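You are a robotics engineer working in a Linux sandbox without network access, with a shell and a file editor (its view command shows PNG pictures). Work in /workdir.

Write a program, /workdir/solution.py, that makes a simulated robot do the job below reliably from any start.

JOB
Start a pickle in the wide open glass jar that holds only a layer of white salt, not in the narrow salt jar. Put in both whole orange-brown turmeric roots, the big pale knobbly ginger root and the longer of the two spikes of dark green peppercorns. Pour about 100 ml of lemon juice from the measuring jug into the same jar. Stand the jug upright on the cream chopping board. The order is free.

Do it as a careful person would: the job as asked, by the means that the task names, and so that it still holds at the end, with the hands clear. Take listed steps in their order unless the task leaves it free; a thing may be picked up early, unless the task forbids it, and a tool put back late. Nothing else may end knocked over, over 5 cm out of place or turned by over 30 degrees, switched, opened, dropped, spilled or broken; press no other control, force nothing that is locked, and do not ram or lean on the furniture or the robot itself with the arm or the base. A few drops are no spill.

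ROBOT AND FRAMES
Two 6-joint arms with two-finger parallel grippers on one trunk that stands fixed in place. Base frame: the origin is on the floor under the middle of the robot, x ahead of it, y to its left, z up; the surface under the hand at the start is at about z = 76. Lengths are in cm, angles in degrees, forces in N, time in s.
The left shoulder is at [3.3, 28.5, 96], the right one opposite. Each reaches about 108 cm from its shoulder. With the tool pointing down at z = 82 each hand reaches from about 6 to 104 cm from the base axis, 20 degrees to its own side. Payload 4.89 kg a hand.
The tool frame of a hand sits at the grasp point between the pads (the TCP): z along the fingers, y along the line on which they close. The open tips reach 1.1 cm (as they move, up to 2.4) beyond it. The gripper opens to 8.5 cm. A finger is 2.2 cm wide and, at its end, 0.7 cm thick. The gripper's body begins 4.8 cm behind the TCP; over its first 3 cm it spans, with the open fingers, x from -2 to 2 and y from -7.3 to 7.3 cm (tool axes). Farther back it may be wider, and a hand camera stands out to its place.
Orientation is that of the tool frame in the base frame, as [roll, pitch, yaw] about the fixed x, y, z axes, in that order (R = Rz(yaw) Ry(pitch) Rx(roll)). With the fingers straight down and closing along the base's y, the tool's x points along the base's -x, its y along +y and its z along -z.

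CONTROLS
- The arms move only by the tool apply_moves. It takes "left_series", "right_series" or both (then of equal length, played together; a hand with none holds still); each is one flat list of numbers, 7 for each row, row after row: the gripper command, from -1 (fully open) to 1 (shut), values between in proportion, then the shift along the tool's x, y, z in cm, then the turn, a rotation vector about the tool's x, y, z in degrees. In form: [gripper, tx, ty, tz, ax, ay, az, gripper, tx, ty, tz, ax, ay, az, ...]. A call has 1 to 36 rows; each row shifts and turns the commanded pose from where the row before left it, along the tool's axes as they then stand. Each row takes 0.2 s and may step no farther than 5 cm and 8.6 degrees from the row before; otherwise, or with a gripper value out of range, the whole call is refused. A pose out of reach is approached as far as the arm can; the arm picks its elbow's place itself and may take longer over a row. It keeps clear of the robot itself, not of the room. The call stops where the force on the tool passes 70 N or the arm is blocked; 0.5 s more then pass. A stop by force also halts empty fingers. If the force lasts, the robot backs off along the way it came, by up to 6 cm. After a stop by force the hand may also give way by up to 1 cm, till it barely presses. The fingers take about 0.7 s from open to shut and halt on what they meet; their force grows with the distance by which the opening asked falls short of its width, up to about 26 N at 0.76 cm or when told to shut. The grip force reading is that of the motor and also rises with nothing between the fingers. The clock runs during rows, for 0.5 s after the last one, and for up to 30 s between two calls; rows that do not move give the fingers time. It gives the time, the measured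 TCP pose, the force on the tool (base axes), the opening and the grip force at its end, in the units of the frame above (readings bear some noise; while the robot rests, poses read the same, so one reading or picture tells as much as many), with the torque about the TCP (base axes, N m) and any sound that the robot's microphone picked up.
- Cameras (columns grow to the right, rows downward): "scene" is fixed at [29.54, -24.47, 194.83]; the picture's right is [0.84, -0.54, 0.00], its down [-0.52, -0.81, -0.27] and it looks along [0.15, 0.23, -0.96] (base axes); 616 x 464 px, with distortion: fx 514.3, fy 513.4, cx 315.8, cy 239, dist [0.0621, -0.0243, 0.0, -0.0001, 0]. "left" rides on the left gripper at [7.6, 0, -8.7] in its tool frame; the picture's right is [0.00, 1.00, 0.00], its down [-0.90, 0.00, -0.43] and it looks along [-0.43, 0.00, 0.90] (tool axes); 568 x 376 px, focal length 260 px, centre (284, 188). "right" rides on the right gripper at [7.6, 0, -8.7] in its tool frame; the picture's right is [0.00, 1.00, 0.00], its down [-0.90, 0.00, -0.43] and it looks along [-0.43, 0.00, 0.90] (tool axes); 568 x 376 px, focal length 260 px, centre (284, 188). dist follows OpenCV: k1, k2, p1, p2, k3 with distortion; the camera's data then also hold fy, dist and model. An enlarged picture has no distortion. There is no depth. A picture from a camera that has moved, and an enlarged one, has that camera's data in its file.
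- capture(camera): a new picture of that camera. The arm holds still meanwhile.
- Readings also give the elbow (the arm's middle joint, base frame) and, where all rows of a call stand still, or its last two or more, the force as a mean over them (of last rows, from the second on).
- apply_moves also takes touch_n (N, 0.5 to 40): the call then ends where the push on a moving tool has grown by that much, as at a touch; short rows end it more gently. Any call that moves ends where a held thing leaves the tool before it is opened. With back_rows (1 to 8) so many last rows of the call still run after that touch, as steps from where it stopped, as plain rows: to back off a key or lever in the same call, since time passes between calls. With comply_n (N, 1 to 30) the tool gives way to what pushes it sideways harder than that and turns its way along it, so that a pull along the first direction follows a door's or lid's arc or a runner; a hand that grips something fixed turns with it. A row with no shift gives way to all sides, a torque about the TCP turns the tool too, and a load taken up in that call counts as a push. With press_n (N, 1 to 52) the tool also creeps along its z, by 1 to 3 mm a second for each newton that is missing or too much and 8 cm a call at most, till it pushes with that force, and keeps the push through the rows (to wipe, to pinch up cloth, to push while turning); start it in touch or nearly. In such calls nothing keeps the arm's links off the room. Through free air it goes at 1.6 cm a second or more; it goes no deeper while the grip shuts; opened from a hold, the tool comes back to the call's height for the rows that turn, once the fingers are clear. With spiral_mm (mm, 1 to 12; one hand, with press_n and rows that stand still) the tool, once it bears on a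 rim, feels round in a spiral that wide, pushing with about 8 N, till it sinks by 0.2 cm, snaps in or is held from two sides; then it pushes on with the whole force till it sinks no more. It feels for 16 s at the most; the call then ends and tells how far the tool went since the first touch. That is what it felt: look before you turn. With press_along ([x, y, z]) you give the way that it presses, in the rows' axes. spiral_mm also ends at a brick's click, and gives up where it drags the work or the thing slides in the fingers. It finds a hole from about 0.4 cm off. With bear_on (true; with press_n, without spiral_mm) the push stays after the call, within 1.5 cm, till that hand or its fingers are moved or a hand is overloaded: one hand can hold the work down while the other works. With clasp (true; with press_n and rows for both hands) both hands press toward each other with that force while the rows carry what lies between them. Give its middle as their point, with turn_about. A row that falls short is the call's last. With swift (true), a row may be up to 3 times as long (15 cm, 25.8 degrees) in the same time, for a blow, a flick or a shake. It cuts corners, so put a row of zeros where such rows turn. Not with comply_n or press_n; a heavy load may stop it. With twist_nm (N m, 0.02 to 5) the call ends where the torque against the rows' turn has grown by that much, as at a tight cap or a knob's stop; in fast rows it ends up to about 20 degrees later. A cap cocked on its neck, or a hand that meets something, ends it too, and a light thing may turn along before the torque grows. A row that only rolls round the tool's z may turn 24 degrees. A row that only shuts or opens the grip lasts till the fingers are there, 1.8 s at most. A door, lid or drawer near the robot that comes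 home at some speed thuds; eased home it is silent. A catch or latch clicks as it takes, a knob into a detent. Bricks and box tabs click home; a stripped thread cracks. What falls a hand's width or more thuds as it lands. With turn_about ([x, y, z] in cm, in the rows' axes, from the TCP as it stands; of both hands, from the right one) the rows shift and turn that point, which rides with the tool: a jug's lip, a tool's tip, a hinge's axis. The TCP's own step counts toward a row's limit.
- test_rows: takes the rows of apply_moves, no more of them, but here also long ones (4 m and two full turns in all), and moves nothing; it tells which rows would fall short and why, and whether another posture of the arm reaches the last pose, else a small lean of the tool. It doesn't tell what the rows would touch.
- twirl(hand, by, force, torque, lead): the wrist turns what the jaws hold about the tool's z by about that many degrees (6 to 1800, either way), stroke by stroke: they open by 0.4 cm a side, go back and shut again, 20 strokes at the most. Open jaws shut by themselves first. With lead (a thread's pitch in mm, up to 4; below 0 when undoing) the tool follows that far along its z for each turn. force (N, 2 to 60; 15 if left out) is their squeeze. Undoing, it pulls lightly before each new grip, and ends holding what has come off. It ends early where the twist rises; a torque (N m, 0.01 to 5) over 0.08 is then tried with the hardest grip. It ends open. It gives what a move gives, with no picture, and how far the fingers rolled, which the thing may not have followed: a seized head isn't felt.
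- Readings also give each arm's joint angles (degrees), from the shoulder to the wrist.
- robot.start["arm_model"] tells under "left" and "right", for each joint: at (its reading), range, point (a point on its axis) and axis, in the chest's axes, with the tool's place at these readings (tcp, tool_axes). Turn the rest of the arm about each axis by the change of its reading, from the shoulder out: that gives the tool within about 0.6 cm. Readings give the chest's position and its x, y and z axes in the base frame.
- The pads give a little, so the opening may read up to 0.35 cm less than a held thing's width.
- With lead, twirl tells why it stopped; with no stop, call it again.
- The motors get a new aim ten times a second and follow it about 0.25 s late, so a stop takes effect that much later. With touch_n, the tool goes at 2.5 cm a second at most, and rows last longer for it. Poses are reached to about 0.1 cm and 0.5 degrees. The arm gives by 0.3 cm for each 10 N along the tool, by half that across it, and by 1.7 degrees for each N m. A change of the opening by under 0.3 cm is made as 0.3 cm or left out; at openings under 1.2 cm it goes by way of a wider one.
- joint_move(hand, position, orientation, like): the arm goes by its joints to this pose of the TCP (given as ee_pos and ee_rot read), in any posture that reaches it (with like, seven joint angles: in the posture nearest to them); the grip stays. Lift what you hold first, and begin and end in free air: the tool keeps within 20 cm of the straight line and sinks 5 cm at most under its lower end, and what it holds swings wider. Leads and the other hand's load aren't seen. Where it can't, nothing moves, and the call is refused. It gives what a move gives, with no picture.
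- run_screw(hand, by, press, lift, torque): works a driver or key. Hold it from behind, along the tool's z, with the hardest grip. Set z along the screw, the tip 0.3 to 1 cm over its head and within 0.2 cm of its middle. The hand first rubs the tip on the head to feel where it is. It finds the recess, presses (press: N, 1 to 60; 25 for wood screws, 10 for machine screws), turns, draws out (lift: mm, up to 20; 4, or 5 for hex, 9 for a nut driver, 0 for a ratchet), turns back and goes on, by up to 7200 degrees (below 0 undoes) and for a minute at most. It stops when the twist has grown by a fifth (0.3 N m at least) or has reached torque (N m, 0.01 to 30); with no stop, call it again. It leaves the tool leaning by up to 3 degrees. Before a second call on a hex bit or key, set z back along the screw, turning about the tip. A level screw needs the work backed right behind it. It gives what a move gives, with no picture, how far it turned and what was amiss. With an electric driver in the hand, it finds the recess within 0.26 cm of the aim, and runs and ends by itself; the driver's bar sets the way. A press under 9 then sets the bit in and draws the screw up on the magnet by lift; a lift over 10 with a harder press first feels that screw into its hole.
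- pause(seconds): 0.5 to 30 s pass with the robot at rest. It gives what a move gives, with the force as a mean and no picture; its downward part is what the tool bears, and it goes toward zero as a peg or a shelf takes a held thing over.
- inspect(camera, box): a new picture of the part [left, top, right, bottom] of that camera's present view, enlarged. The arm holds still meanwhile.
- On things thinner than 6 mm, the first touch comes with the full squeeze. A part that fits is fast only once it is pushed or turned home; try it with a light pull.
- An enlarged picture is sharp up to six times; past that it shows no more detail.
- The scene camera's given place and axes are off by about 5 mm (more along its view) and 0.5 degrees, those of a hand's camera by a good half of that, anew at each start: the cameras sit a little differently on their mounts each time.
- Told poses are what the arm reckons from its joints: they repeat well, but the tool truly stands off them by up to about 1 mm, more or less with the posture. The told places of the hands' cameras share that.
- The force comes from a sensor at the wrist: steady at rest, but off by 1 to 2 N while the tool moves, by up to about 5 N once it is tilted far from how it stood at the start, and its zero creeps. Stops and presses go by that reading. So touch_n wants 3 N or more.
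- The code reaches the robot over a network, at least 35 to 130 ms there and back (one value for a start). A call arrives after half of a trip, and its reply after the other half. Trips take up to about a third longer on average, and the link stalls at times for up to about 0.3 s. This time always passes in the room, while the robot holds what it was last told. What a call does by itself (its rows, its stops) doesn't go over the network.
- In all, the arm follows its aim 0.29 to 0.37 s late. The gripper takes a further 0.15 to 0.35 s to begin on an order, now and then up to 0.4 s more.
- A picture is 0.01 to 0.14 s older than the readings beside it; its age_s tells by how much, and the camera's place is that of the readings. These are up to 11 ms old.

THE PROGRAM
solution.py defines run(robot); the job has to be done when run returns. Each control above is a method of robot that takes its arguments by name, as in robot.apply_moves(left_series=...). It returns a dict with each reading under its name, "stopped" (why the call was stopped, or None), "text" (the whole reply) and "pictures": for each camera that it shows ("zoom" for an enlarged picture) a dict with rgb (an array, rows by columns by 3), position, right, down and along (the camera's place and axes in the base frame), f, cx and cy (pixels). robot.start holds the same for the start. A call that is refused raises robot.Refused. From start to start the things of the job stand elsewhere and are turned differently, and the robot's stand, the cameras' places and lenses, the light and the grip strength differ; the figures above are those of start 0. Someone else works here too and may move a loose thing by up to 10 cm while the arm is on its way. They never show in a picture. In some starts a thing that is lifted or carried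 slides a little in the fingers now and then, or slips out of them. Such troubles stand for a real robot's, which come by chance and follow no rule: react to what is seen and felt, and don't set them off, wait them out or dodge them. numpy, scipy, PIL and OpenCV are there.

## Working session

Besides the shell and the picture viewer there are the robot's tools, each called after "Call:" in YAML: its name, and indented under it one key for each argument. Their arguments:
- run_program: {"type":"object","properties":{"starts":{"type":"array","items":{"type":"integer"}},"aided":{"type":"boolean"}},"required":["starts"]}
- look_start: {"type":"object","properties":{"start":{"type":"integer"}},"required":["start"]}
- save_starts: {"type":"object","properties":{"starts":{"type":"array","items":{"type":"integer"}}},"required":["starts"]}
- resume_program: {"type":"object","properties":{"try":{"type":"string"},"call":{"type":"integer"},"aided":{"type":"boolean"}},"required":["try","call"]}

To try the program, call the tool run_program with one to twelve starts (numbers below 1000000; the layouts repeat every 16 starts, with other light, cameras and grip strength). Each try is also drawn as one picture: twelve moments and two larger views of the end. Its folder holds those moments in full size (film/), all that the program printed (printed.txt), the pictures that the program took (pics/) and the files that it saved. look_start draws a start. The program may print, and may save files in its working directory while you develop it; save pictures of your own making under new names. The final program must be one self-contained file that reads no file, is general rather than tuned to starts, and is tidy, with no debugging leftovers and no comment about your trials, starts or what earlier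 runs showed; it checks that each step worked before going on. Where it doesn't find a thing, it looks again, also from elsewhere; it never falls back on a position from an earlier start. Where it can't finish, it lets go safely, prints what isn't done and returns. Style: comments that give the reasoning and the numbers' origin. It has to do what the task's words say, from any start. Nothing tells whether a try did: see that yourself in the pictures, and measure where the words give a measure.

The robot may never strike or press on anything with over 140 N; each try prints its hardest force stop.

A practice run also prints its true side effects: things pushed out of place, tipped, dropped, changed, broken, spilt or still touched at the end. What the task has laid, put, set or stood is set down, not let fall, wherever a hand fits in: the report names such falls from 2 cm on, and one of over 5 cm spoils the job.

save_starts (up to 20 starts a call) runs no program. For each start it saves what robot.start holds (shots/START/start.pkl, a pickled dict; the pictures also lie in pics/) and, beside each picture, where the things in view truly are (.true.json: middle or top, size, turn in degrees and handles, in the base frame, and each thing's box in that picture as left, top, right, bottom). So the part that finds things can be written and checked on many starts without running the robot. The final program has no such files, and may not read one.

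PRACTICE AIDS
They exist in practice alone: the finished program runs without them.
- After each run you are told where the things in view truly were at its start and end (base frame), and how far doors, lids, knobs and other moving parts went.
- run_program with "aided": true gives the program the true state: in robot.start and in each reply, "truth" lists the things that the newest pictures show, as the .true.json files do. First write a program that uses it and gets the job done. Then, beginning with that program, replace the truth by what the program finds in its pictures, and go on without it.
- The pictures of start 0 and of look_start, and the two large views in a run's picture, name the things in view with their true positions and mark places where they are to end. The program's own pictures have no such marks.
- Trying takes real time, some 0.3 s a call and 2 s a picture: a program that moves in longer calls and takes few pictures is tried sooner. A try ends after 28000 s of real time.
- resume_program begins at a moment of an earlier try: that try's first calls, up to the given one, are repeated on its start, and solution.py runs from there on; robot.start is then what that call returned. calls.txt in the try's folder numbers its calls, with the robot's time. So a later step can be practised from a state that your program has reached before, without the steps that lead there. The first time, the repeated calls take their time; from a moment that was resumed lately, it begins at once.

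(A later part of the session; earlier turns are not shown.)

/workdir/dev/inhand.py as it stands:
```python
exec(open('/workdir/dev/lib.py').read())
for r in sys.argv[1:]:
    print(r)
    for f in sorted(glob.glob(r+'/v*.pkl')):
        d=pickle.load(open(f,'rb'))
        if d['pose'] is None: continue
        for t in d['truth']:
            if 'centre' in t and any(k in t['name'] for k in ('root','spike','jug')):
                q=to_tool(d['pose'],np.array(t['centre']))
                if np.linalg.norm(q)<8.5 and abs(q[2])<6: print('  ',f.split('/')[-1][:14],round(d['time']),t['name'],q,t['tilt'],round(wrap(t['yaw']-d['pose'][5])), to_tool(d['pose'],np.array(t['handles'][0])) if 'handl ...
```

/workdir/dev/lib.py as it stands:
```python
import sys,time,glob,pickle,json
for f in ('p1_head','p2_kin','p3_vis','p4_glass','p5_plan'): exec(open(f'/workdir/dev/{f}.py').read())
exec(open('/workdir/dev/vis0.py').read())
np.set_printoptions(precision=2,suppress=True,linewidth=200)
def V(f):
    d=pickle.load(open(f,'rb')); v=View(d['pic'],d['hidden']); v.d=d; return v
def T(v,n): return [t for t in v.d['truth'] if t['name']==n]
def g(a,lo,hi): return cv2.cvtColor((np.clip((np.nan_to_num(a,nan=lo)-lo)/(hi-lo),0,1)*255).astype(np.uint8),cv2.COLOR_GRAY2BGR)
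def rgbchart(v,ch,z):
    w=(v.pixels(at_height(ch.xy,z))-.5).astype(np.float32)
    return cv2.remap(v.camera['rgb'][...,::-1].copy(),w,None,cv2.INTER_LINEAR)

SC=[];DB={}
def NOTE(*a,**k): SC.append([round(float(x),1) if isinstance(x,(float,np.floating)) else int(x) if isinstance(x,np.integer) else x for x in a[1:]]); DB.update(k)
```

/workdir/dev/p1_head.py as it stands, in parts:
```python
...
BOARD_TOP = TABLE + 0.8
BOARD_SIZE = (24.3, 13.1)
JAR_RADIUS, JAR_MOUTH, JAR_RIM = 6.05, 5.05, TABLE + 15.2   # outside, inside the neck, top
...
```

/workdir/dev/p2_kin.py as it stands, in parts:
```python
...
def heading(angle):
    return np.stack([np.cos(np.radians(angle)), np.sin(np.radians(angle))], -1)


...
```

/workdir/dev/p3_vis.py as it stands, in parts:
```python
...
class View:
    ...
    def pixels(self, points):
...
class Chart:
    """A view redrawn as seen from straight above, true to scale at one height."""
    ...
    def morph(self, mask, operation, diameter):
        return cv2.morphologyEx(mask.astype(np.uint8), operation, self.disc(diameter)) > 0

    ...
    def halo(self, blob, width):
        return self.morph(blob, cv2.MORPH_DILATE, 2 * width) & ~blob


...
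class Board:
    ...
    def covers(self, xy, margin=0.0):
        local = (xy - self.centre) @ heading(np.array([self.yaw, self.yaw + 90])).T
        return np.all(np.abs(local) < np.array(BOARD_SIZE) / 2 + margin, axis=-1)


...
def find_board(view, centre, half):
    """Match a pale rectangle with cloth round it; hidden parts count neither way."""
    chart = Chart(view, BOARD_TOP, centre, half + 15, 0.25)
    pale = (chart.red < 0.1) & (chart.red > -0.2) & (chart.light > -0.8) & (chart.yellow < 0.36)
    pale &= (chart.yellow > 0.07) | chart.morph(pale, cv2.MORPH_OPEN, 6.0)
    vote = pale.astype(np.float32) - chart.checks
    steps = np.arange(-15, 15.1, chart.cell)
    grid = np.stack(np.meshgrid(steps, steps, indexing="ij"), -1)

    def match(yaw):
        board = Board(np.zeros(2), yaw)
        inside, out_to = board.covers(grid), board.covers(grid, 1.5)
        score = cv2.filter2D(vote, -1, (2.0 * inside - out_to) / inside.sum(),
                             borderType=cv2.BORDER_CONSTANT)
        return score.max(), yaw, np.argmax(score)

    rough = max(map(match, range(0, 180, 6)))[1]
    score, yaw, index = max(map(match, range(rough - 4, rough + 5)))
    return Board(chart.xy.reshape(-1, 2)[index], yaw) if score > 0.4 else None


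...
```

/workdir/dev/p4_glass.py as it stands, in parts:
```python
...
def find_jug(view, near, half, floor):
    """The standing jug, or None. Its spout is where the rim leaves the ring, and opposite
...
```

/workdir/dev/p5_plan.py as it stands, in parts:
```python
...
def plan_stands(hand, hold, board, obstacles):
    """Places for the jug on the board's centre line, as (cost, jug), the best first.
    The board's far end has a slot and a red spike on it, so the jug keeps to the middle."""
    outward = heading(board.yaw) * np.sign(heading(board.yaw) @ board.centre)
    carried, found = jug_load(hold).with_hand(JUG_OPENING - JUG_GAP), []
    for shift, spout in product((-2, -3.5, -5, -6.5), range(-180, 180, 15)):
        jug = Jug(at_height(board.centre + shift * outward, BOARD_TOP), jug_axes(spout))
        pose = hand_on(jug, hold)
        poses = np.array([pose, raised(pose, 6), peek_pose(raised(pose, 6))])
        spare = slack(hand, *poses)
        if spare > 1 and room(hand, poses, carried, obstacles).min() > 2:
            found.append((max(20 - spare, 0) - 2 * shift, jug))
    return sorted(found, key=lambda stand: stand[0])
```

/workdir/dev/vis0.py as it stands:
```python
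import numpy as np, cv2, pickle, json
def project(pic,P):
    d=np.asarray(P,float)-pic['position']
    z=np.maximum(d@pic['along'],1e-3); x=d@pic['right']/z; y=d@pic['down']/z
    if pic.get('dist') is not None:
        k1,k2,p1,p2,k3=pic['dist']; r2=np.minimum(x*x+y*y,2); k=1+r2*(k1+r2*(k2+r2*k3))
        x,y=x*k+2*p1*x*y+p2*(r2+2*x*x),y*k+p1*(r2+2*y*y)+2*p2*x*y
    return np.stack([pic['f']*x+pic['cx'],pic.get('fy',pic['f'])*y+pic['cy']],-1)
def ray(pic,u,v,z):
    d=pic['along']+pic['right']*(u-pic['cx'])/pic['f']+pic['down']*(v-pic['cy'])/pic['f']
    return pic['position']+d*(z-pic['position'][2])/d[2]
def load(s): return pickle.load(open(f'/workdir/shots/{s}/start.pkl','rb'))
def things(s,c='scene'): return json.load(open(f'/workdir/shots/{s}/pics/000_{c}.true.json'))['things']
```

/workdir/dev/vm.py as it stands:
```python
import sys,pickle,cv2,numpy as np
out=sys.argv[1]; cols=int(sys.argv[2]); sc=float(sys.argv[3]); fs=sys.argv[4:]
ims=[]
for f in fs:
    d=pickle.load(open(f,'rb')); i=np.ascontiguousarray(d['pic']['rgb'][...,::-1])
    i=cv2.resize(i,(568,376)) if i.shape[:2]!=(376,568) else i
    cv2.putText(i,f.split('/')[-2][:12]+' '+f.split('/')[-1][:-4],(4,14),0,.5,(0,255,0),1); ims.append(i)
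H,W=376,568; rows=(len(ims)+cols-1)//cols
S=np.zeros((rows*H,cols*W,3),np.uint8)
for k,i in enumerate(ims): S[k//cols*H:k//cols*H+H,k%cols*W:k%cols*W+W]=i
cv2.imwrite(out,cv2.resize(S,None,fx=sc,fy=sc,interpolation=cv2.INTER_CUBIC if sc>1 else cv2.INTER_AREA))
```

View /workdir/runs/012_start4/film.png

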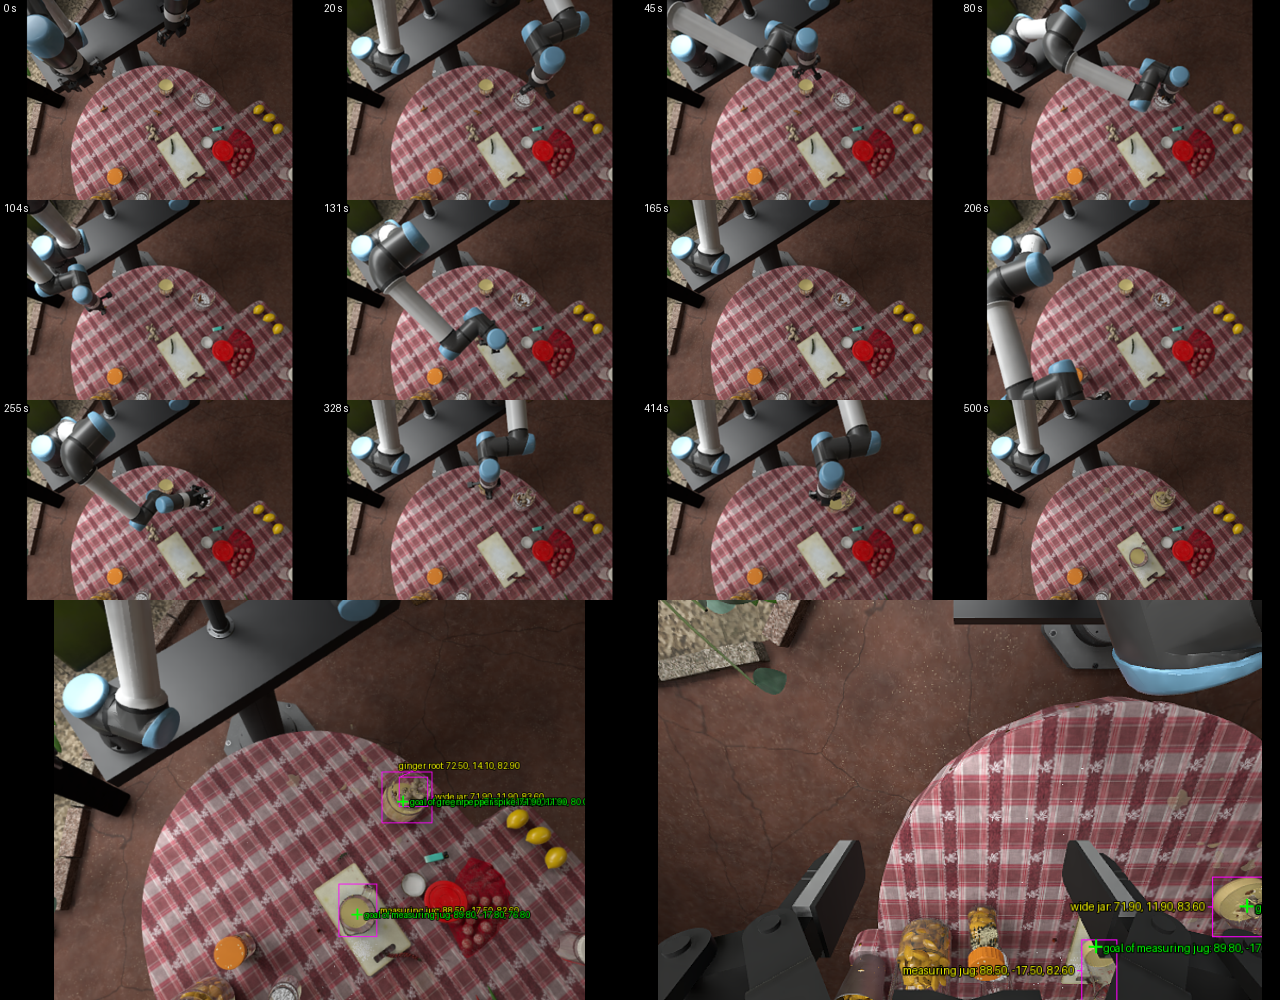

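```bash
cd /workdir; ls runs/012_start4/*.pkl | tail -32; python3 dev/inhand.py runs/012_start4 runs/012_start3; python3 dev/vm.py v/m.png 4 0.85 $(ls runs/012_start4/*.pkl | tail -20)
```

```text
runs/012_start4/v036_leads-search.pkl
runs/012_start4/v037_sight-sight.pkl
runs/012_start4/v038_sight-sight.pkl
runs/012_start4/v039_sight-sight.pkl
runs/012_start4/v040_sight-sight.pkl
runs/012_start4/v041_sight-sight.pkl
runs/012_start4/v042_sight-sight.pkl
runs/012_start4/v043_sight-sight.pkl
runs/012_start4/v044_sight-sight.pkl
runs/012_start4/v045_sight-sight.pkl
runs/012_start4/v046_sight-sight.pkl
runs/012_start4/v047_sight-sight.pkl
runs/012_start4/v048_sight-sight.pkl
runs/012_start4/v049_take_jug-pour.pkl
runs/012_start4/v050_take_jug-pour.pkl
runs/012_start4/v051_measure_held_jug-take_jug.pkl
runs/012_start4/v052_measure_held_jug-pour.pkl
runs/012_start4/v053_sight-sight.pkl
runs/012_start4/v054_measure_held_jug-pour.pkl
runs/012_start4/v055_measure_held_jug-pour.pkl
runs/012_start4/v056_sight-sight.pkl
runs/012_start4/v057_measure_held_jug-pour.pkl
runs/012_start4/v058_sight-sight.pkl
runs/012_start4/v059_jug_is_on_board-stand_jug.pkl
runs/012_start4/v060_take_jug-stand_jug.pkl
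runs/012_start4/v061_take_jug-stand_jug.pkl
runs/012_start4/v062_measure_held_jug-take_jug.pkl
runs/012_start4/v063_sight-sight.pkl
runs/012_start4/v064_sight-sight.pkl
runs/012_start4/v065_measure_held_jug-stand_jug.pkl
runs/012_start4/v066_sight-sight.pkl
runs/012_start4/v067_jug_is_on_board-stand_jug.pkl
runs/012_start4
   v010_sight-sig 75 turmeric root [0.35 0.42 1.81] 5 147 
   v014_sight-sig 112 turmeric root [-0.32 -0.04  2.45] 31 116 
   v042_sight-sig 247 green pepper spike [-1.98 -0.54  2.14] 5 -151 
   v046_sight-sig 298 ginger root [-4.89  1.55  1.3 ] 6 180 
   v051_measure_h 344 measuring jug [0.08 4.53 5.96] 2 -91 [ 0.27 -1.64  4.66]
   v052_measure_h 354 measuring jug [0.04 4.5  5.92] 0 -91 [ 0.14 -1.66  4.71]
   v053_sight-sig 355 measuring jug [0.1  4.58 5.82] 1 -91 [ 0.19 -1.6   4.82]
   v054_measure_h 382 measuring jug [0.1  5.05 5.95] 8 -94 [ 0.65 -1.3   5.75]
   v055_measure_h 389 measuring jug [0.13 5.03 5.91] 3 -94 [ 0.55 -1.25  5.67]
   v056_sight-sig 390 measuring jug [0.13 5.03 5.91] 3 -94 [ 0.55 -1.25  5.67]
   v062_measure_h 459 measuring jug [-0.01 -4.7   5.32] 0 90 [-0.04  1.54  4.27]
   v063_sight-sig 472 measuring jug [-0.02 -4.69  5.57] 0 90 [-0.01  1.48  4.56]
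   v064_sight-sig 477 measuring jug [ 0.05 -4.72  5.55] 0 90 [-0.03  1.5   4.53]
   v065_measure_h 480 measuring jug [ 0.05 -4.72  5.55] 0 90 [-0.03  1.5   4.53]
runs/012_start3
   v015_sight-sig 120 turmeric root [-1.89 -0.71  1.94] 4 -67 
   v040_sight-sig 267 green pepper spike [-2.04  0.61  2.25] 23 44 
   v044_sight-sig 315 ginger root [-4.81  1.28  1.32] 1 177 
   v049_measure_h 362 measuring jug [ 0.   -4.69  5.44] 1 90 [-0.05  1.55  4.54]
   v050_measure_h 372 measuring jug [ 0.03 -4.72  5.48] 1 90 [0.02 1.48 4.56]
   v051_sight-sig 374 measuring jug [ 0.03 -4.72  5.48] 1 90 [0.02 1.48 4.56]
   v052_measure_h 400 measuring jug [-0.01 -4.77  5.48] 1 90 [-0.02  1.57  4.56]
   v053_sight-sig 407 measuring jug [-0.07 -4.69  5.74] 1 86 [-0.47  1.51  4.63]
   v054_measure_h 410 measuring jug [-0.07 -4.69  5.73] 1 86 [-0.47  1.51  4.62]
```

View /workdir/v/m.png

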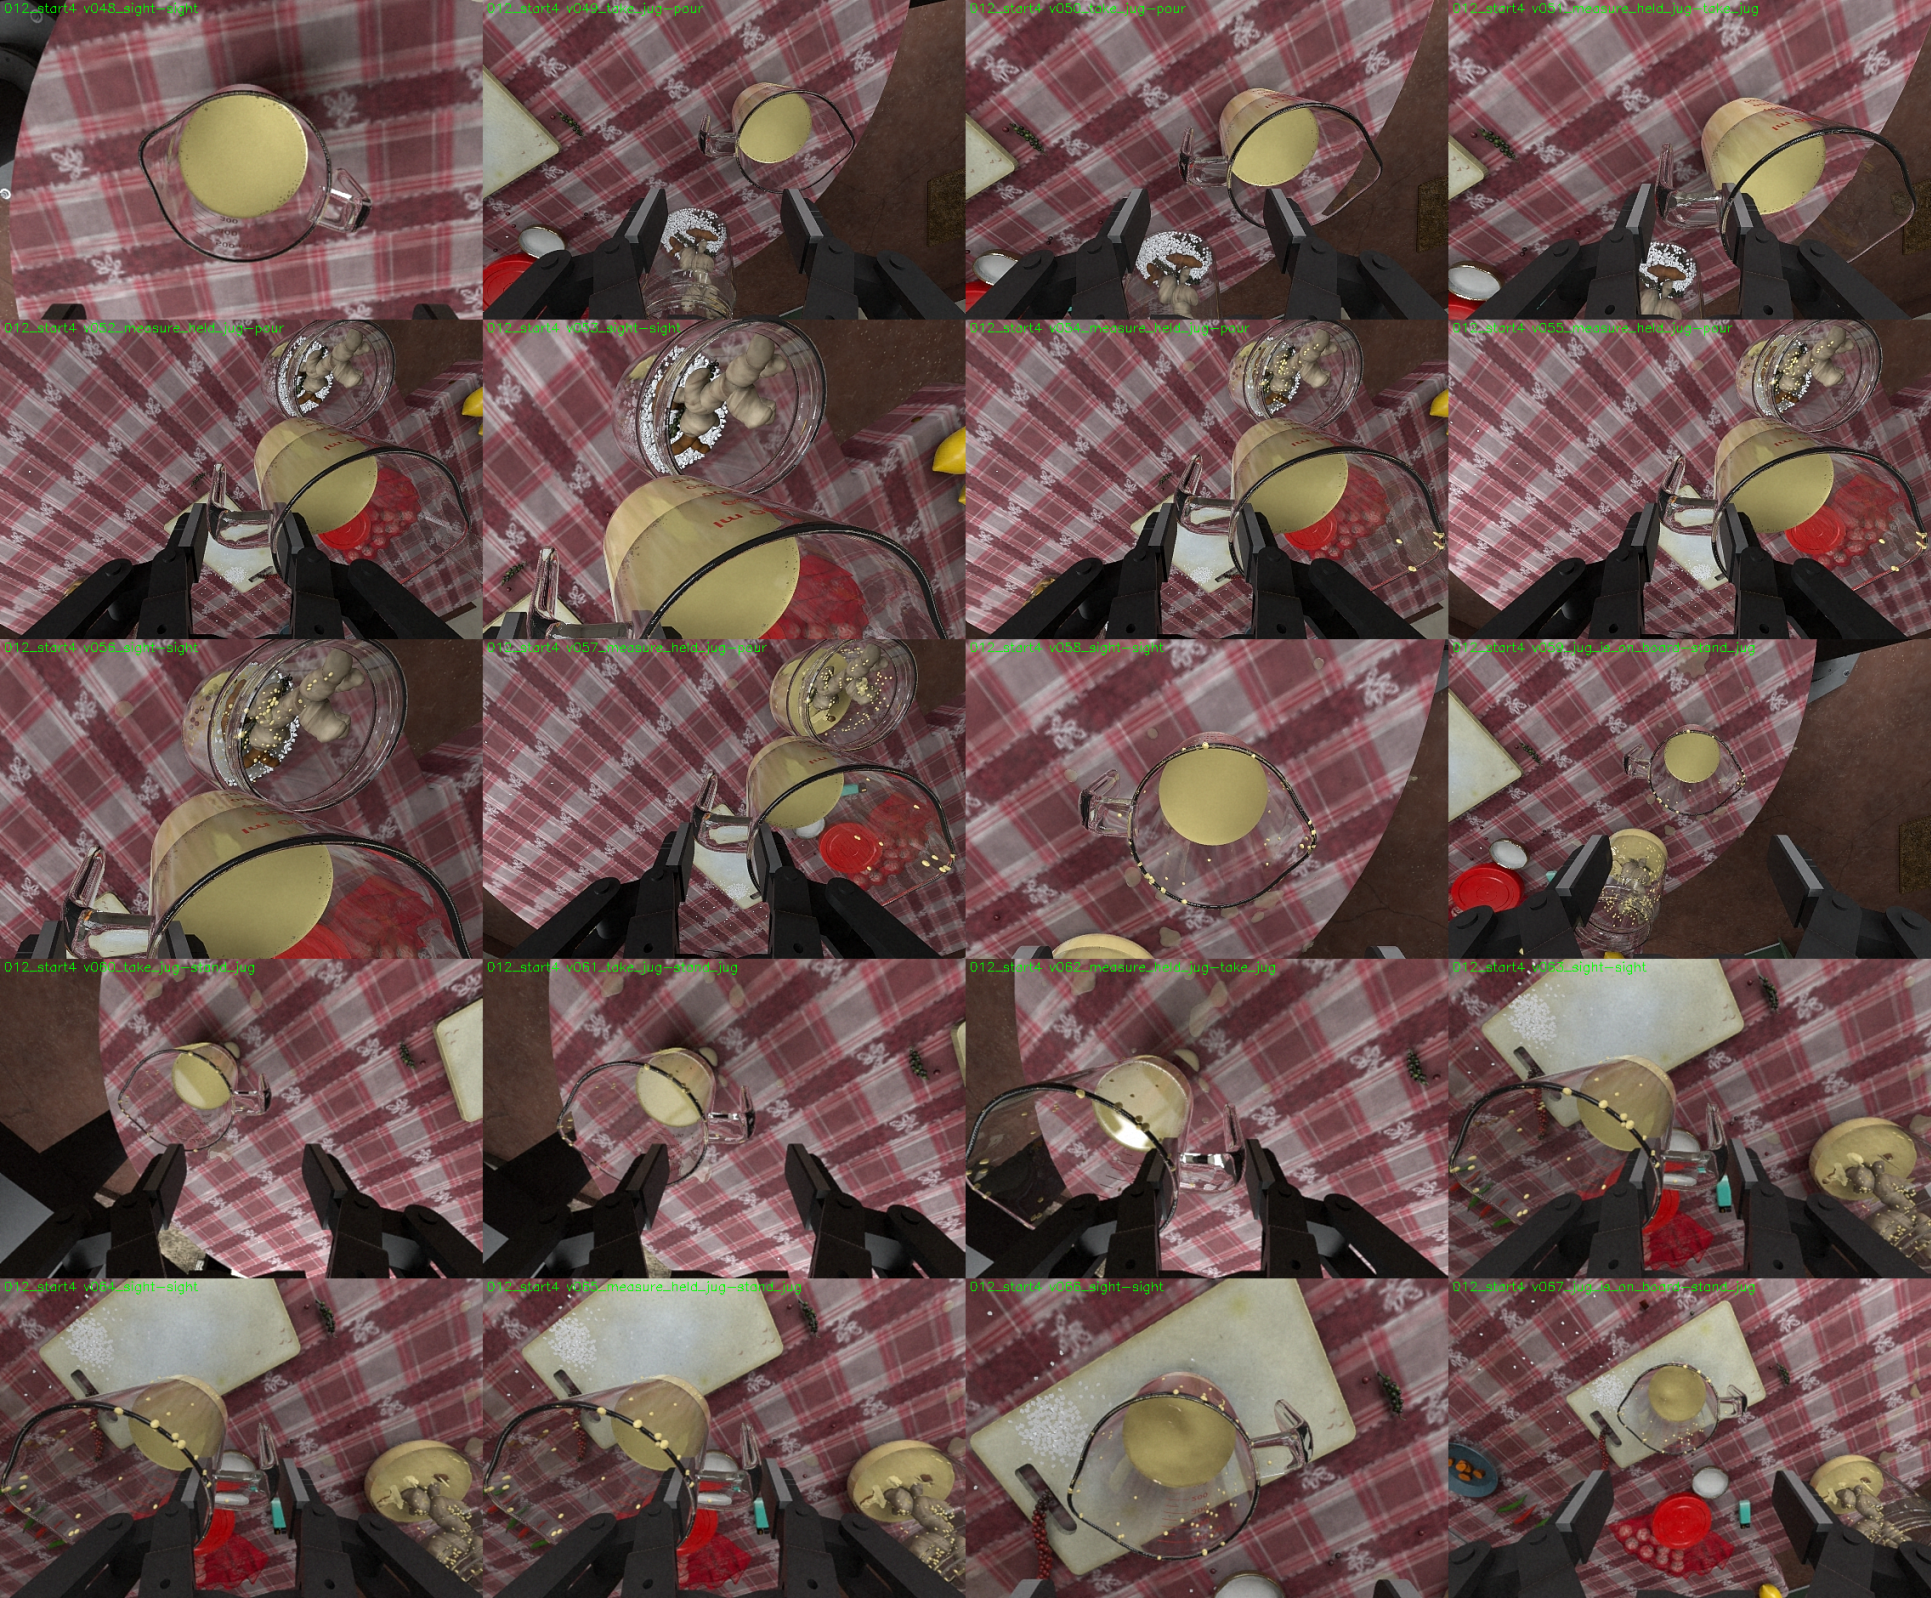

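```bash
cd /workdir; ls runs/004_start0 runs/005_start0 runs/006_start0 runs/003_start15 | head -80; cat dev/e5.py; ls runs/005_start0/pics runs/006_start0/pics runs/004_start0/pics
```

```text
runs/003_start15:
calls.txt
film
film.png
grip-0.3.pkl
grip-0.3.png
grip-1.pkl
grip-1.png
grip0.2.pkl
grip0.2.png
grip0.5.pkl
grip0.5.png
grip1.pkl
grip1.png
gripside.pkl
gripside.png
gripside_w.pkl
gripside_w.png
jarsidez.pkl
jarsidez.png
jugside.pkl
jugside.png
jugside2z.pkl
jugside2z.png
jugside3z.pkl
jugside3z.png
jugsidez.pkl
jugsidez.png
pics
printed.txt
solution.py

runs/004_start0:
calls.txt
film
film.png
j_at.pkl
j_at.png
j_lift.pkl
j_lift.png
j_over.pkl
j_over.png
j_shut.pkl
j_shut.png
j_wait.pkl
j_wait.png
pics
printed.txt
solution.py
t_after.pkl
t_after.png
t_held.pkl
t_held.png
t_over.pkl
t_over.png

runs/005_start0:
calls.txt
deep_at.pkl
deep_at.png
deep_lift.pkl
deep_lift.png
film
film.png
pics
printed.txt
radial_at.pkl
radial_at.png
radial_lift.pkl
radial_lift.png
solution.py
tilt45_at.pkl
tilt45_at.png
tilt45_lift.pkl
tilt45_lift.png
tilt75_at.pkl
tilt75_at.png
tilt75_lift.pkl
tilt75_lift.png

def run(robot):
    b=Bot(robot); N='measuring jug'
    J=truth(robot.start,N)[0]; jar=np.array(truth(robot.start,'wide jar')[0]['centre']); jar[2]=91.2
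    h='left'; o='right'
    b.go(o,[([35,-45,115],DOWN)])
    e=az(J['yaw']); A=np.array(J['centre'])-1.36*e; A[2]=0; t=np.cross(UP,e)
    P=A+6.3*e+86.5*UP; R=frame(-UP,-t); w=6
    b.g[h]=G(w)
    b.go(h,[(P+15*UP,R),(P,R)],step=3); b.last=robot.pause(seconds=2); show(b,h,'at')
    b.grip(h,1); show(b,h,'shut',N)
    b.go(h,[(P+6*UP,R)],step=1)
    s=az(153); 
    def pose(th,back,high):
        R=rot(np.cross(UP,s),th)@frame(-UP,np.cross(UP,s))
        lip=jar-back*s+high*UP
        return lip-R@np.array([0,11.9,-1.1]),R
    print(ik(h,P,R),ik(h,*pose(0,9,4)),ik(h,*pose(60,2,3)))
    p0,R0=pose(0,9,4)
    b.go(h,[(P+20*UP,R),(p0+12*UP,R0),(p0,R0)],step=2,turn=4)
    tgt=jar-9*s+0*UP
    p,Q=cam_pose(tgt+33*az(-117),tgt,-UP); print(ik(o,p,Q))
    b.last=robot.joint_move(hand=o,position=list(p),orientation=eul(Q),like=q7(ik(o,p,Q)))
    def meas(tag):
        b.last=robot.pause(seconds=2); show(b,h,tag,N); b.snap(o,'side'+tag,[134,88,434,288]); b.snap(h,'own'+tag)
    meas('0')
    b.go(h,[pose(20,7,4),pose(35,2.5,4),pose(42,2,3.3)],step=1,turn=3); meas('42')
    for th in (46,48,50,52,54,56,58):
        b.go(h,[pose(th,2,3)],turn=1); b.snap(o,f'flow{th}',[134,88,434,288]); b.snap(h,f'oflow{th}'); print(b.last['text'].count('heard'))
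        for k in range(2):
            b.last=robot.pause(seconds=1); show(b,h,f'  {th}')
        meas(str(th))
    b.go(h,[pose(42,2,3.3),pose(35,2.5,4),pose(20,7,4),pose(0,9,4)],step=1,turn=3); meas('end')
    b.go(o,[(p+[-10,-20,20],Q)])
    b.go(h,[(p0+12*UP,R0),(P+20*UP,R),(P+1*UP,R)],step=2,turn=4); b.go(h,[(P,R)],step=.5); b.grip(h,G(6)); b.go(h,[(P+15*UP,R)])
runs/004_start0/pics:
000_left.json
000_left.png
000_right.json
000_right.png
000_scene.json
000_scene.png
005_right.json
005_right.png
008_right.json
008_right.png
010_scene.json
010_scene.png
012_scene.json
012_scene.png
014_right.json
014_right.png
016_right.json
016_right.png
019_right.json
019_right.png
022_scene.json
022_scene.png
023_right.json
023_right.png
025_scene.json
025_scene.png
026_right.json
026_right.png
028_scene.json
028_scene.png
030_scene.json
030_scene.png
032_scene.json
032_scene.png
034_scene.json
034_scene.png
035_right.json
035_right.png
037_scene.json
037_scene.png
040_scene.json
040_scene.png

runs/005_start0/pics:
000_left.json
000_left.png
000_right.json
000_right.png
000_scene.json
000_scene.png
004_right.json
004_right.png
007_scene.json
007_scene.png
009_scene.json
009_scene.png
010_right.json
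010_right.png
012_scene.json
012_scene.png
014_scene.json
014_scene.png
016_scene.json
016_scene.png
019_scene.json
019_scene.png
021_right.json
021_right.png
025_scene.json
025_scene.png
027_scene.json
027_scene.png
028_right.json
028_right.png
030_scene.json
030_scene.png
032_scene.json
032_scene.png
034_scene.json
034_scene.png
037_scene.json
037_scene.png
039_right.json
039_right.png
043_scene.json
043_scene.png
045_scene.json
045_scene.png
046_right.json
046_right.png
048_scene.json
048_scene.png
050_scene.json
050_scene.png
052_scene.json
052_scene.png
055_scene.json
055_scene.png
057_right.json
057_right.png
061_scene.json
061_scene.png
063_scene.json
063_scene.png
064_right.json
064_right.png
066_scene.json
066_scene.png
068_scene.json
068_scene.png
070_scene.json
070_scene.png
073_scene.json
073_scene.png

runs/006_start0/pics:
000_left.json
000_left.png
000_right.json
000_right.png
000_scene.json
000_scene.png
006_scene.json
006_scene.png
013_scene.json
013_scene.png
014_zoom.json
014_zoom.png
015_left.json
015_left.png
019_scene.json
019_scene.png
020_zoom.json
020_zoom.png
021_left.json
021_left.png
023_zoom.json
023_zoom.png
024_left.json
024_left.png
029_scene.json
029_scene.png
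030_zoom.json
030_zoom.png
031_left.json
031_left.png
033_zoom.json
033_zoom.png
034_left.json
034_left.png
039_scene.json
039_scene.png
040_zoom.json
040_zoom.png
041_left.json
041_left.png
043_zoom.json
043_zoom.png
044_left.json
044_left.png
049_scene.json
049_scene.png
050_zoom.json
050_zoom.png
051_left.json
051_left.png
053_zoom.json
053_zoom.png
054_left.json
054_left.png
059_scene.json
059_scene.png
060_zoom.json
060_zoom.png
061_left.json
061_left.png
063_zoom.json
063_zoom.png
064_left.json
064_left.png
069_scene.json
069_scene.png
070_zoom.json
070_zoom.png
071_left.json
071_left.png
073_zoom.json
073_zoom.png
074_left.json
074_left.png
079_scene.json
079_scene.png
080_zoom.json
080_zoom.png
081_left.json
081_left.png
083_zoom.json
083_zoom.png
084_left.json
084_left.png
089_scene.json
089_scene.png
090_zoom.json
090_zoom.png
091_left.json
091_left.png
095_scene.json
095_scene.png
096_zoom.json
096_zoom.png
097_left.json
097_left.png
```

```bash
cd /workdir; python3 - <<'EOF'
import cv2,numpy as np
fs=['runs/003_start15/jugsidez.png','runs/003_start15/jugside2z.png','runs/003_start15/jugside3z.png','runs/006_start0/pics/014_zoom.png','runs/006_start0/pics/060_zoom.png','runs/003_start15/gripside.png']
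ims=[cv2.resize(cv2.imread(f),(568,376)) for f in fs]
cv2.imwrite('v/m.png',cv2.resize(np.vstack([np.hstack(ims[:3]),np.hstack(ims[3:])]),None,fx=1.15,fy=1.15))
EOF
```

```text
(no output)
```

View /workdir/v/m.png

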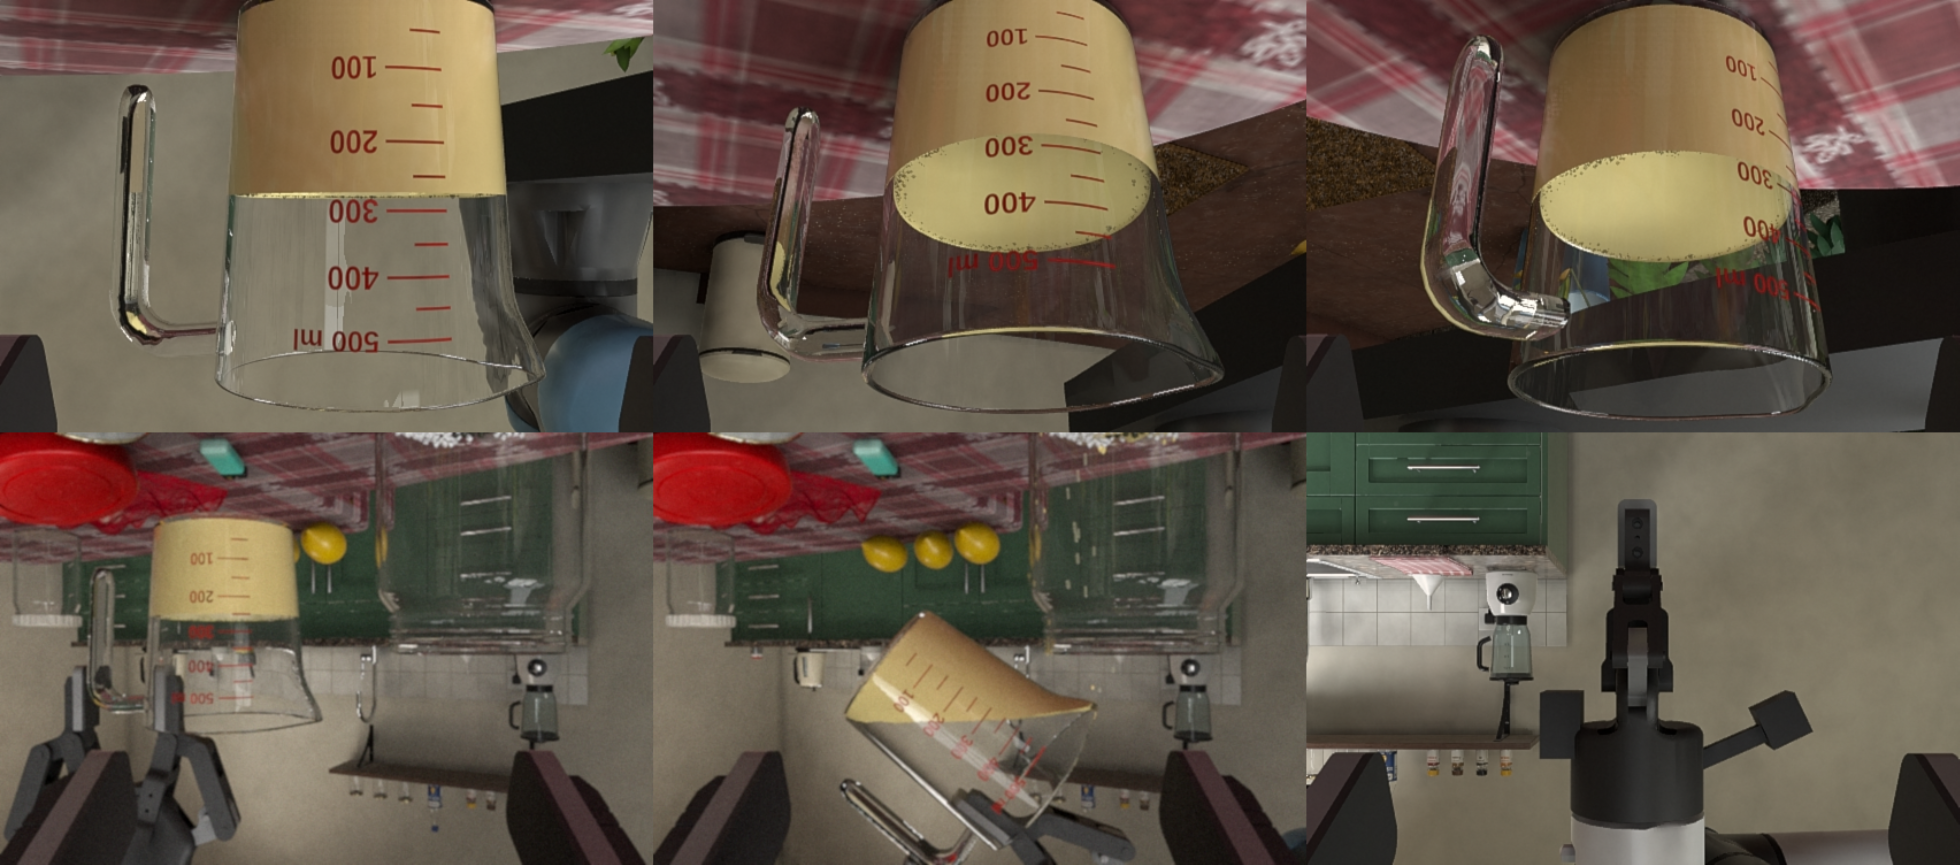

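```bash
cd /workdir; tail -32 runs/012_start3/calls.txt | cut -c1-200; grep -n "" runs/012_start4/calls.txt | sed -n 55,80p | cut -c1-160
```

```text
202 361.6 s pause
203 361.7 s capture
204 369.1 s apply_moves
205 371.2 s pause
206 372.4 s pause
207 372.5 s capture
208 373.6 s pause
209 373.8 s inspect
210 376.9 s apply_moves
211 380.9 s apply_moves
212 388.5 s apply_moves
213 393.4 s apply_moves
214 396.4 s apply_moves
215 398.5 s pause
216 399.7 s pause
217 399.8 s capture
218 405.5 s apply_moves
219 406.6 s pause
220 406.8 s capture
221 409.0 s pause
222 410.1 s pause
223 410.3 s capture
224 413.3 s apply_moves
225 417.4 s apply_moves
226 419.0 s apply_moves
227 421.2 s apply_moves
228 423.1 s apply_moves
229 424.2 s pause
230 424.3 s inspect
231 425.6 s pause
232 425.7 s capture
233 430.1 s apply_moves
55:55 104.8 s apply_moves
56:56 106.7 s apply_moves
57:57 110.6 s apply_moves
58:58 111.7 s pause
59:59 111.9 s inspect
60:60 113.2 s apply_moves
61:61 116.7 s apply_moves
62:62 118.4 s apply_moves
63:63 119.9 s apply_moves
64:64 121.9 s apply_moves
65:65 123.0 s apply_moves
66:66 124.1 s pause
67:67 124.3 s inspect
68:68 126.8 s apply_moves
69:69 127.9 s pause
70:70 128.1 s capture
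71:71 131.4 s apply_moves
72:72 132.6 s pause
73:73 132.7 s capture
74:74 135.0 s apply_moves
75:75 139.5 s apply_moves
76:76 141.3 s apply_moves
77:77 142.4 s apply_moves
78:78 144.1 s apply_moves
79:79 145.8 s apply_moves
80:80 146.8 s apply_moves
```

```bash
cd /workdir; cat > dev/t.py <<'EOF'
exec(open('/workdir/dev/lib.py').read())
out=[]
for f in ['runs/012_start3/v053*','runs/012_start4/v063*','runs/012_start3/v056*','runs/012_start4/v067*']:
    v=V(glob.glob(f)[0]); t=T(v,'chopping board')[0]; c=np.array(t['top'][:2])
    chart=Chart(v,BOARD_TOP,c,22,.1); a=rgbchart(v,chart,BOARD_TOP)
    pale = (chart.red < 0.1) & (chart.red > -0.2) & (chart.light > -0.8) & (chart.yellow < 0.36)
    pale &= (chart.yellow > 0.07) | chart.morph(pale, cv2.MORPH_OPEN, 6.0)
    b=g(pale*1.-chart.checks,-1,1); B=find_board(v,c,12); print(B,t)
    m=B.covers(chart.xy); m=chart.halo(m,.1); a[m]=(0,255,0)
    out.append(np.vstack([a,b,g(chart.yellow,-.1,.6)]))
cv2.imwrite('v/m.png',np.hstack(out))
EOF
python3 dev/t.py
```

```text
Board(centre=array([94.55, 11.35]), yaw=23) {'name': 'chopping board', 'top': [93.8, 12.1, 76.8], 'size': [13.1, 21.3], 'yaw': 133.0}
Board(centre=array([ 89.3 , -17.55]), yaw=171) {'name': 'chopping board', 'top': [89.8, -17.8, 76.8], 'size': [13.1, 21.3], 'yaw': 88.0}
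Board(centre=array([93.05, 12.6 ]), yaw=44) {'name': 'chopping board', 'top': [93.8, 12.1, 76.8], 'size': [13.1, 21.3], 'yaw': 133.0}
Board(centre=array([ 89.55, -18.3 ]), yaw=0) {'name': 'chopping board', 'top': [89.8, -17.8, 76.8], 'size': [13.1, 21.3], 'yaw': 88.0}
```

View /workdir/v/m.png

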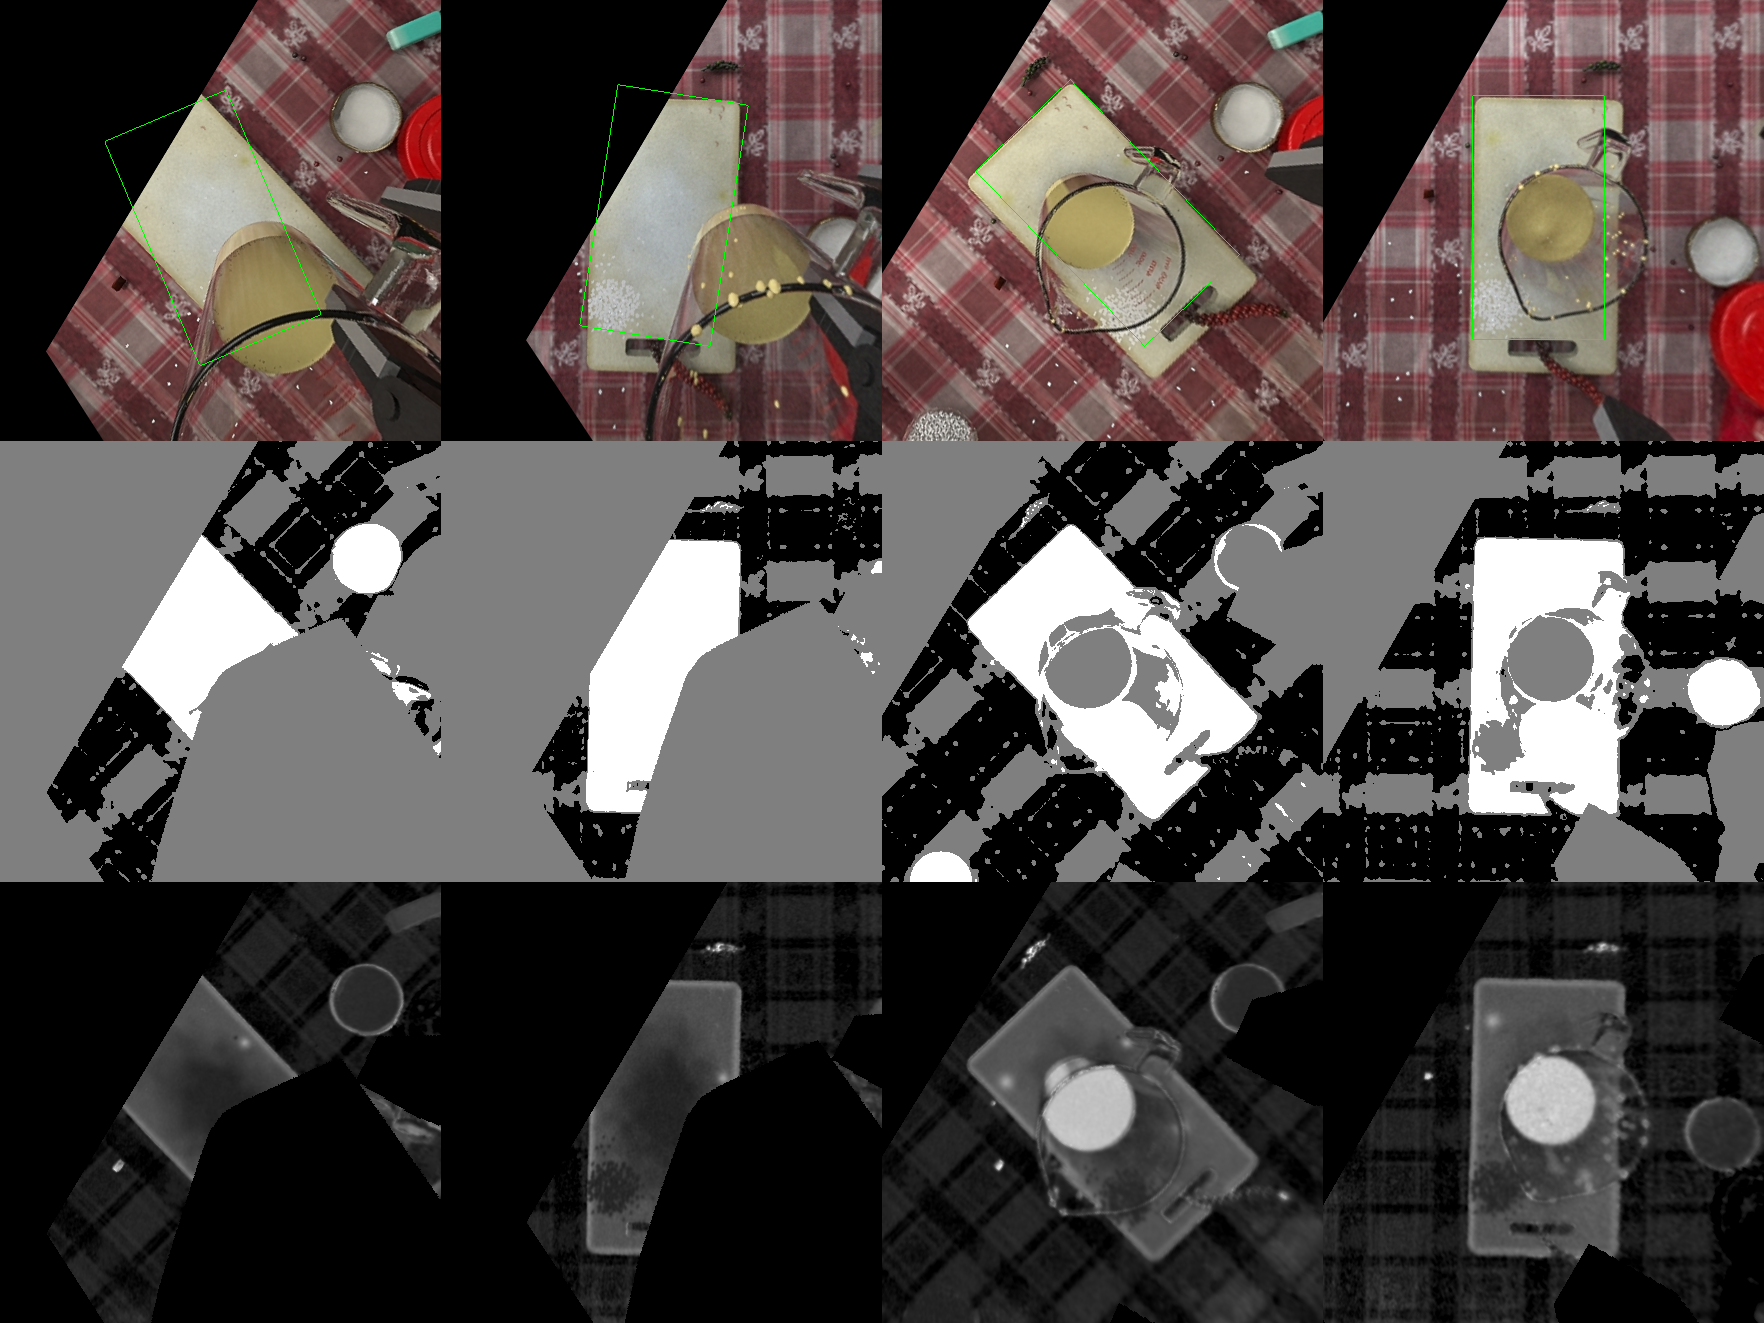

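```bash
cd /workdir; sed -i 's/BOARD_SIZE = (24.3, 13.1)/BOARD_SIZE = (27.4, 14.7)/' dev/p1_head.py; sed -i 's/chart = Chart(view, BOARD_TOP, centre, half + 15, 0.25)/chart = Chart(view, BOARD_TOP, centre, half + 17, 0.25)/; s/steps = np.arange(-15, 15.1, chart.cell)/steps = np.arange(-17, 17.1, chart.cell)/' dev/p3_vis.py; sed -i 's/product((-2, -3.5, -5, -6.5)/product((-3, -4.5, -6, -7.5)/; s/max(20 - spare, 0) - 2 \* shift/max(20 - spare, 0) - 2 * (shift + 3)/' dev/p5_plan.py; python3 dev/t.py; cat > dev/t.py <<'EOF'
exec(open('/workdir/dev/lib.py').read())
out=[]
for f in ['runs/012_start4/v048*','runs/012_start4/v058*','runs/012_start4/v066*','runs/012_start4/v067*','runs/012_start3/v055*','runs/012_start3/v056*']:
    v=V(glob.glob(f)[0]); t=T(v,'measuring jug')[0]; c=np.array(t['centre'][:2])-1.25*heading(t['yaw']); SC.clear()
    j=find_jug(v,c,5,76.8 if t['centre'][2]>82.3 else 76); print(t,j and (j.foot,j.millilitres),SC)
    im=np.ascontiguousarray(v.camera['rgb'][...,::-1])
    for k,col in (('rim',(0,255,0)),('edge',(255,0,0))):
        for p in v.pixels(DB[k]): cv2.circle(im,tuple(np.int32(p)),1,col,-1)
    out.append(cv2.resize(im,(568,376)))
cv2.imwrite('v/m.png',np.vstack([np.hstack(out[:3]),np.hstack(out[3:])]))
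EOF
python3 dev/t.py
```

```text
Board(centre=array([94.05, 12.35]), yaw=43) {'name': 'chopping board', 'top': [93.8, 12.1, 76.8], 'size': [13.1, 21.3], 'yaw': 133.0}
Board(centre=array([ 91.3 , -17.55]), yaw=-2) {'name': 'chopping board', 'top': [89.8, -17.8, 76.8], 'size': [13.1, 21.3], 'yaw': 88.0}
Board(centre=array([94.8, 13.1]), yaw=44) {'name': 'chopping board', 'top': [93.8, 12.1, 76.8], 'size': [13.1, 21.3], 'yaw': 133.0}
Board(centre=array([ 91.3 , -17.55]), yaw=-1) {'name': 'chopping board', 'top': [89.8, -17.8, 76.8], 'size': [13.1, 21.3], 'yaw': 88.0}
{'name': 'measuring jug', 'centre': [54.0, -0.9, 81.8], 'size': [13.8, 9.6, 11.6], 'yaw': -30.0, 'tilt': 0, 'foot_top_z': [76.0, 87.6], 'handles': [[59.5, -4.0, 82.4]]} (array([52.98, -0.27, 76.07]), np.float64(301.83123892534263)) [[False, 75, 69, 57, 49, array([ 0.04, -0.02,  0.07, -0.  , -0.  , -2.22,  6.16]), 301.8]]
{'name': 'measuring jug', 'centre': [53.9, -0.4, 81.8], 'size': [13.8, 9.6, 11.6], 'yaw': -36.0, 'tilt': 0, 'foot_top_z': [76.0, 87.6], 'handles': [[59.0, -4.1, 82.4]]} (array([52.96,  0.43, 76.04]), np.float64(131.74685388971733)) [[False, 84, 66, 54, 54, array([ 0.04, -0.01,  0.04,  0.  , -0.  , -0.43,  2.97]), 131.7]]
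{'name': 'measuring jug', 'centre': [88.4, -17.5, 82.7], 'size': [13.8, 9.6, 11.6], 'yaw': 163.0, 'tilt': 2, 'foot_top_z': [76.7, 88.8], 'handles': [[82.4, -15.7, 83.5]]} (array([ 89.64, -17.5 ,  77.06]), np.float64(95.27332499512944)) [[False, 81, 80, 51, 34, array([-0.13, -0.08,  0.26, -0.01, -0.01,  0.08,  2.25]), 95.3]]
{'name': 'measuring jug', 'centre': [88.1, -17.2, 82.8], 'size': [13.8, 9.6, 11.6], 'yaw': 153.0, 'tilt': 1, 'foot_top_z': [76.9, 88.6], 'handles': [[82.5, -14.3, 83.3]]} (array([ 88.94, -17.99,  77.08]), np.float64(152.32450450688526)) [[False, 70, 60, 52, 29, array([-0.1 , -0.05,  0.28,  0.01, -0.  ,  0.3 ,  3.37]), 152.3]]
{'name': 'measuring jug', 'centre': [92.0, 10.7, 82.6], 'size': [13.8, 9.6, 11.6], 'yaw': 144.0, 'tilt': 0, 'foot_top_z': [76.8, 88.4], 'handles': [[87.0, 14.3, 83.2]]} (array([92.98,  9.94, 77.09]), np.float64(165.31024108091523)) [[False, 86, 83, 48, 45, array([-0.14, -0.05,  0.29,  0.01, -0.01,  1.11,  3.62]), 165.3]]
{'name': 'measuring jug', 'centre': [92.0, 10.7, 82.6], 'size': [13.8, 9.6, 11.6], 'yaw': 144.0, 'tilt': 0, 'foot_top_z': [76.8, 88.4], 'handles': [[87.0, 14.3, 83.2]]} (array([92.96,  9.91, 77.12]), np.float64(161.92192069076833)) [[False, 86, 80, 46, 26, array([-0.15, -0.08,  0.32,  0.01, -0.  , -1.99,  3.55]), 161.9]]
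```

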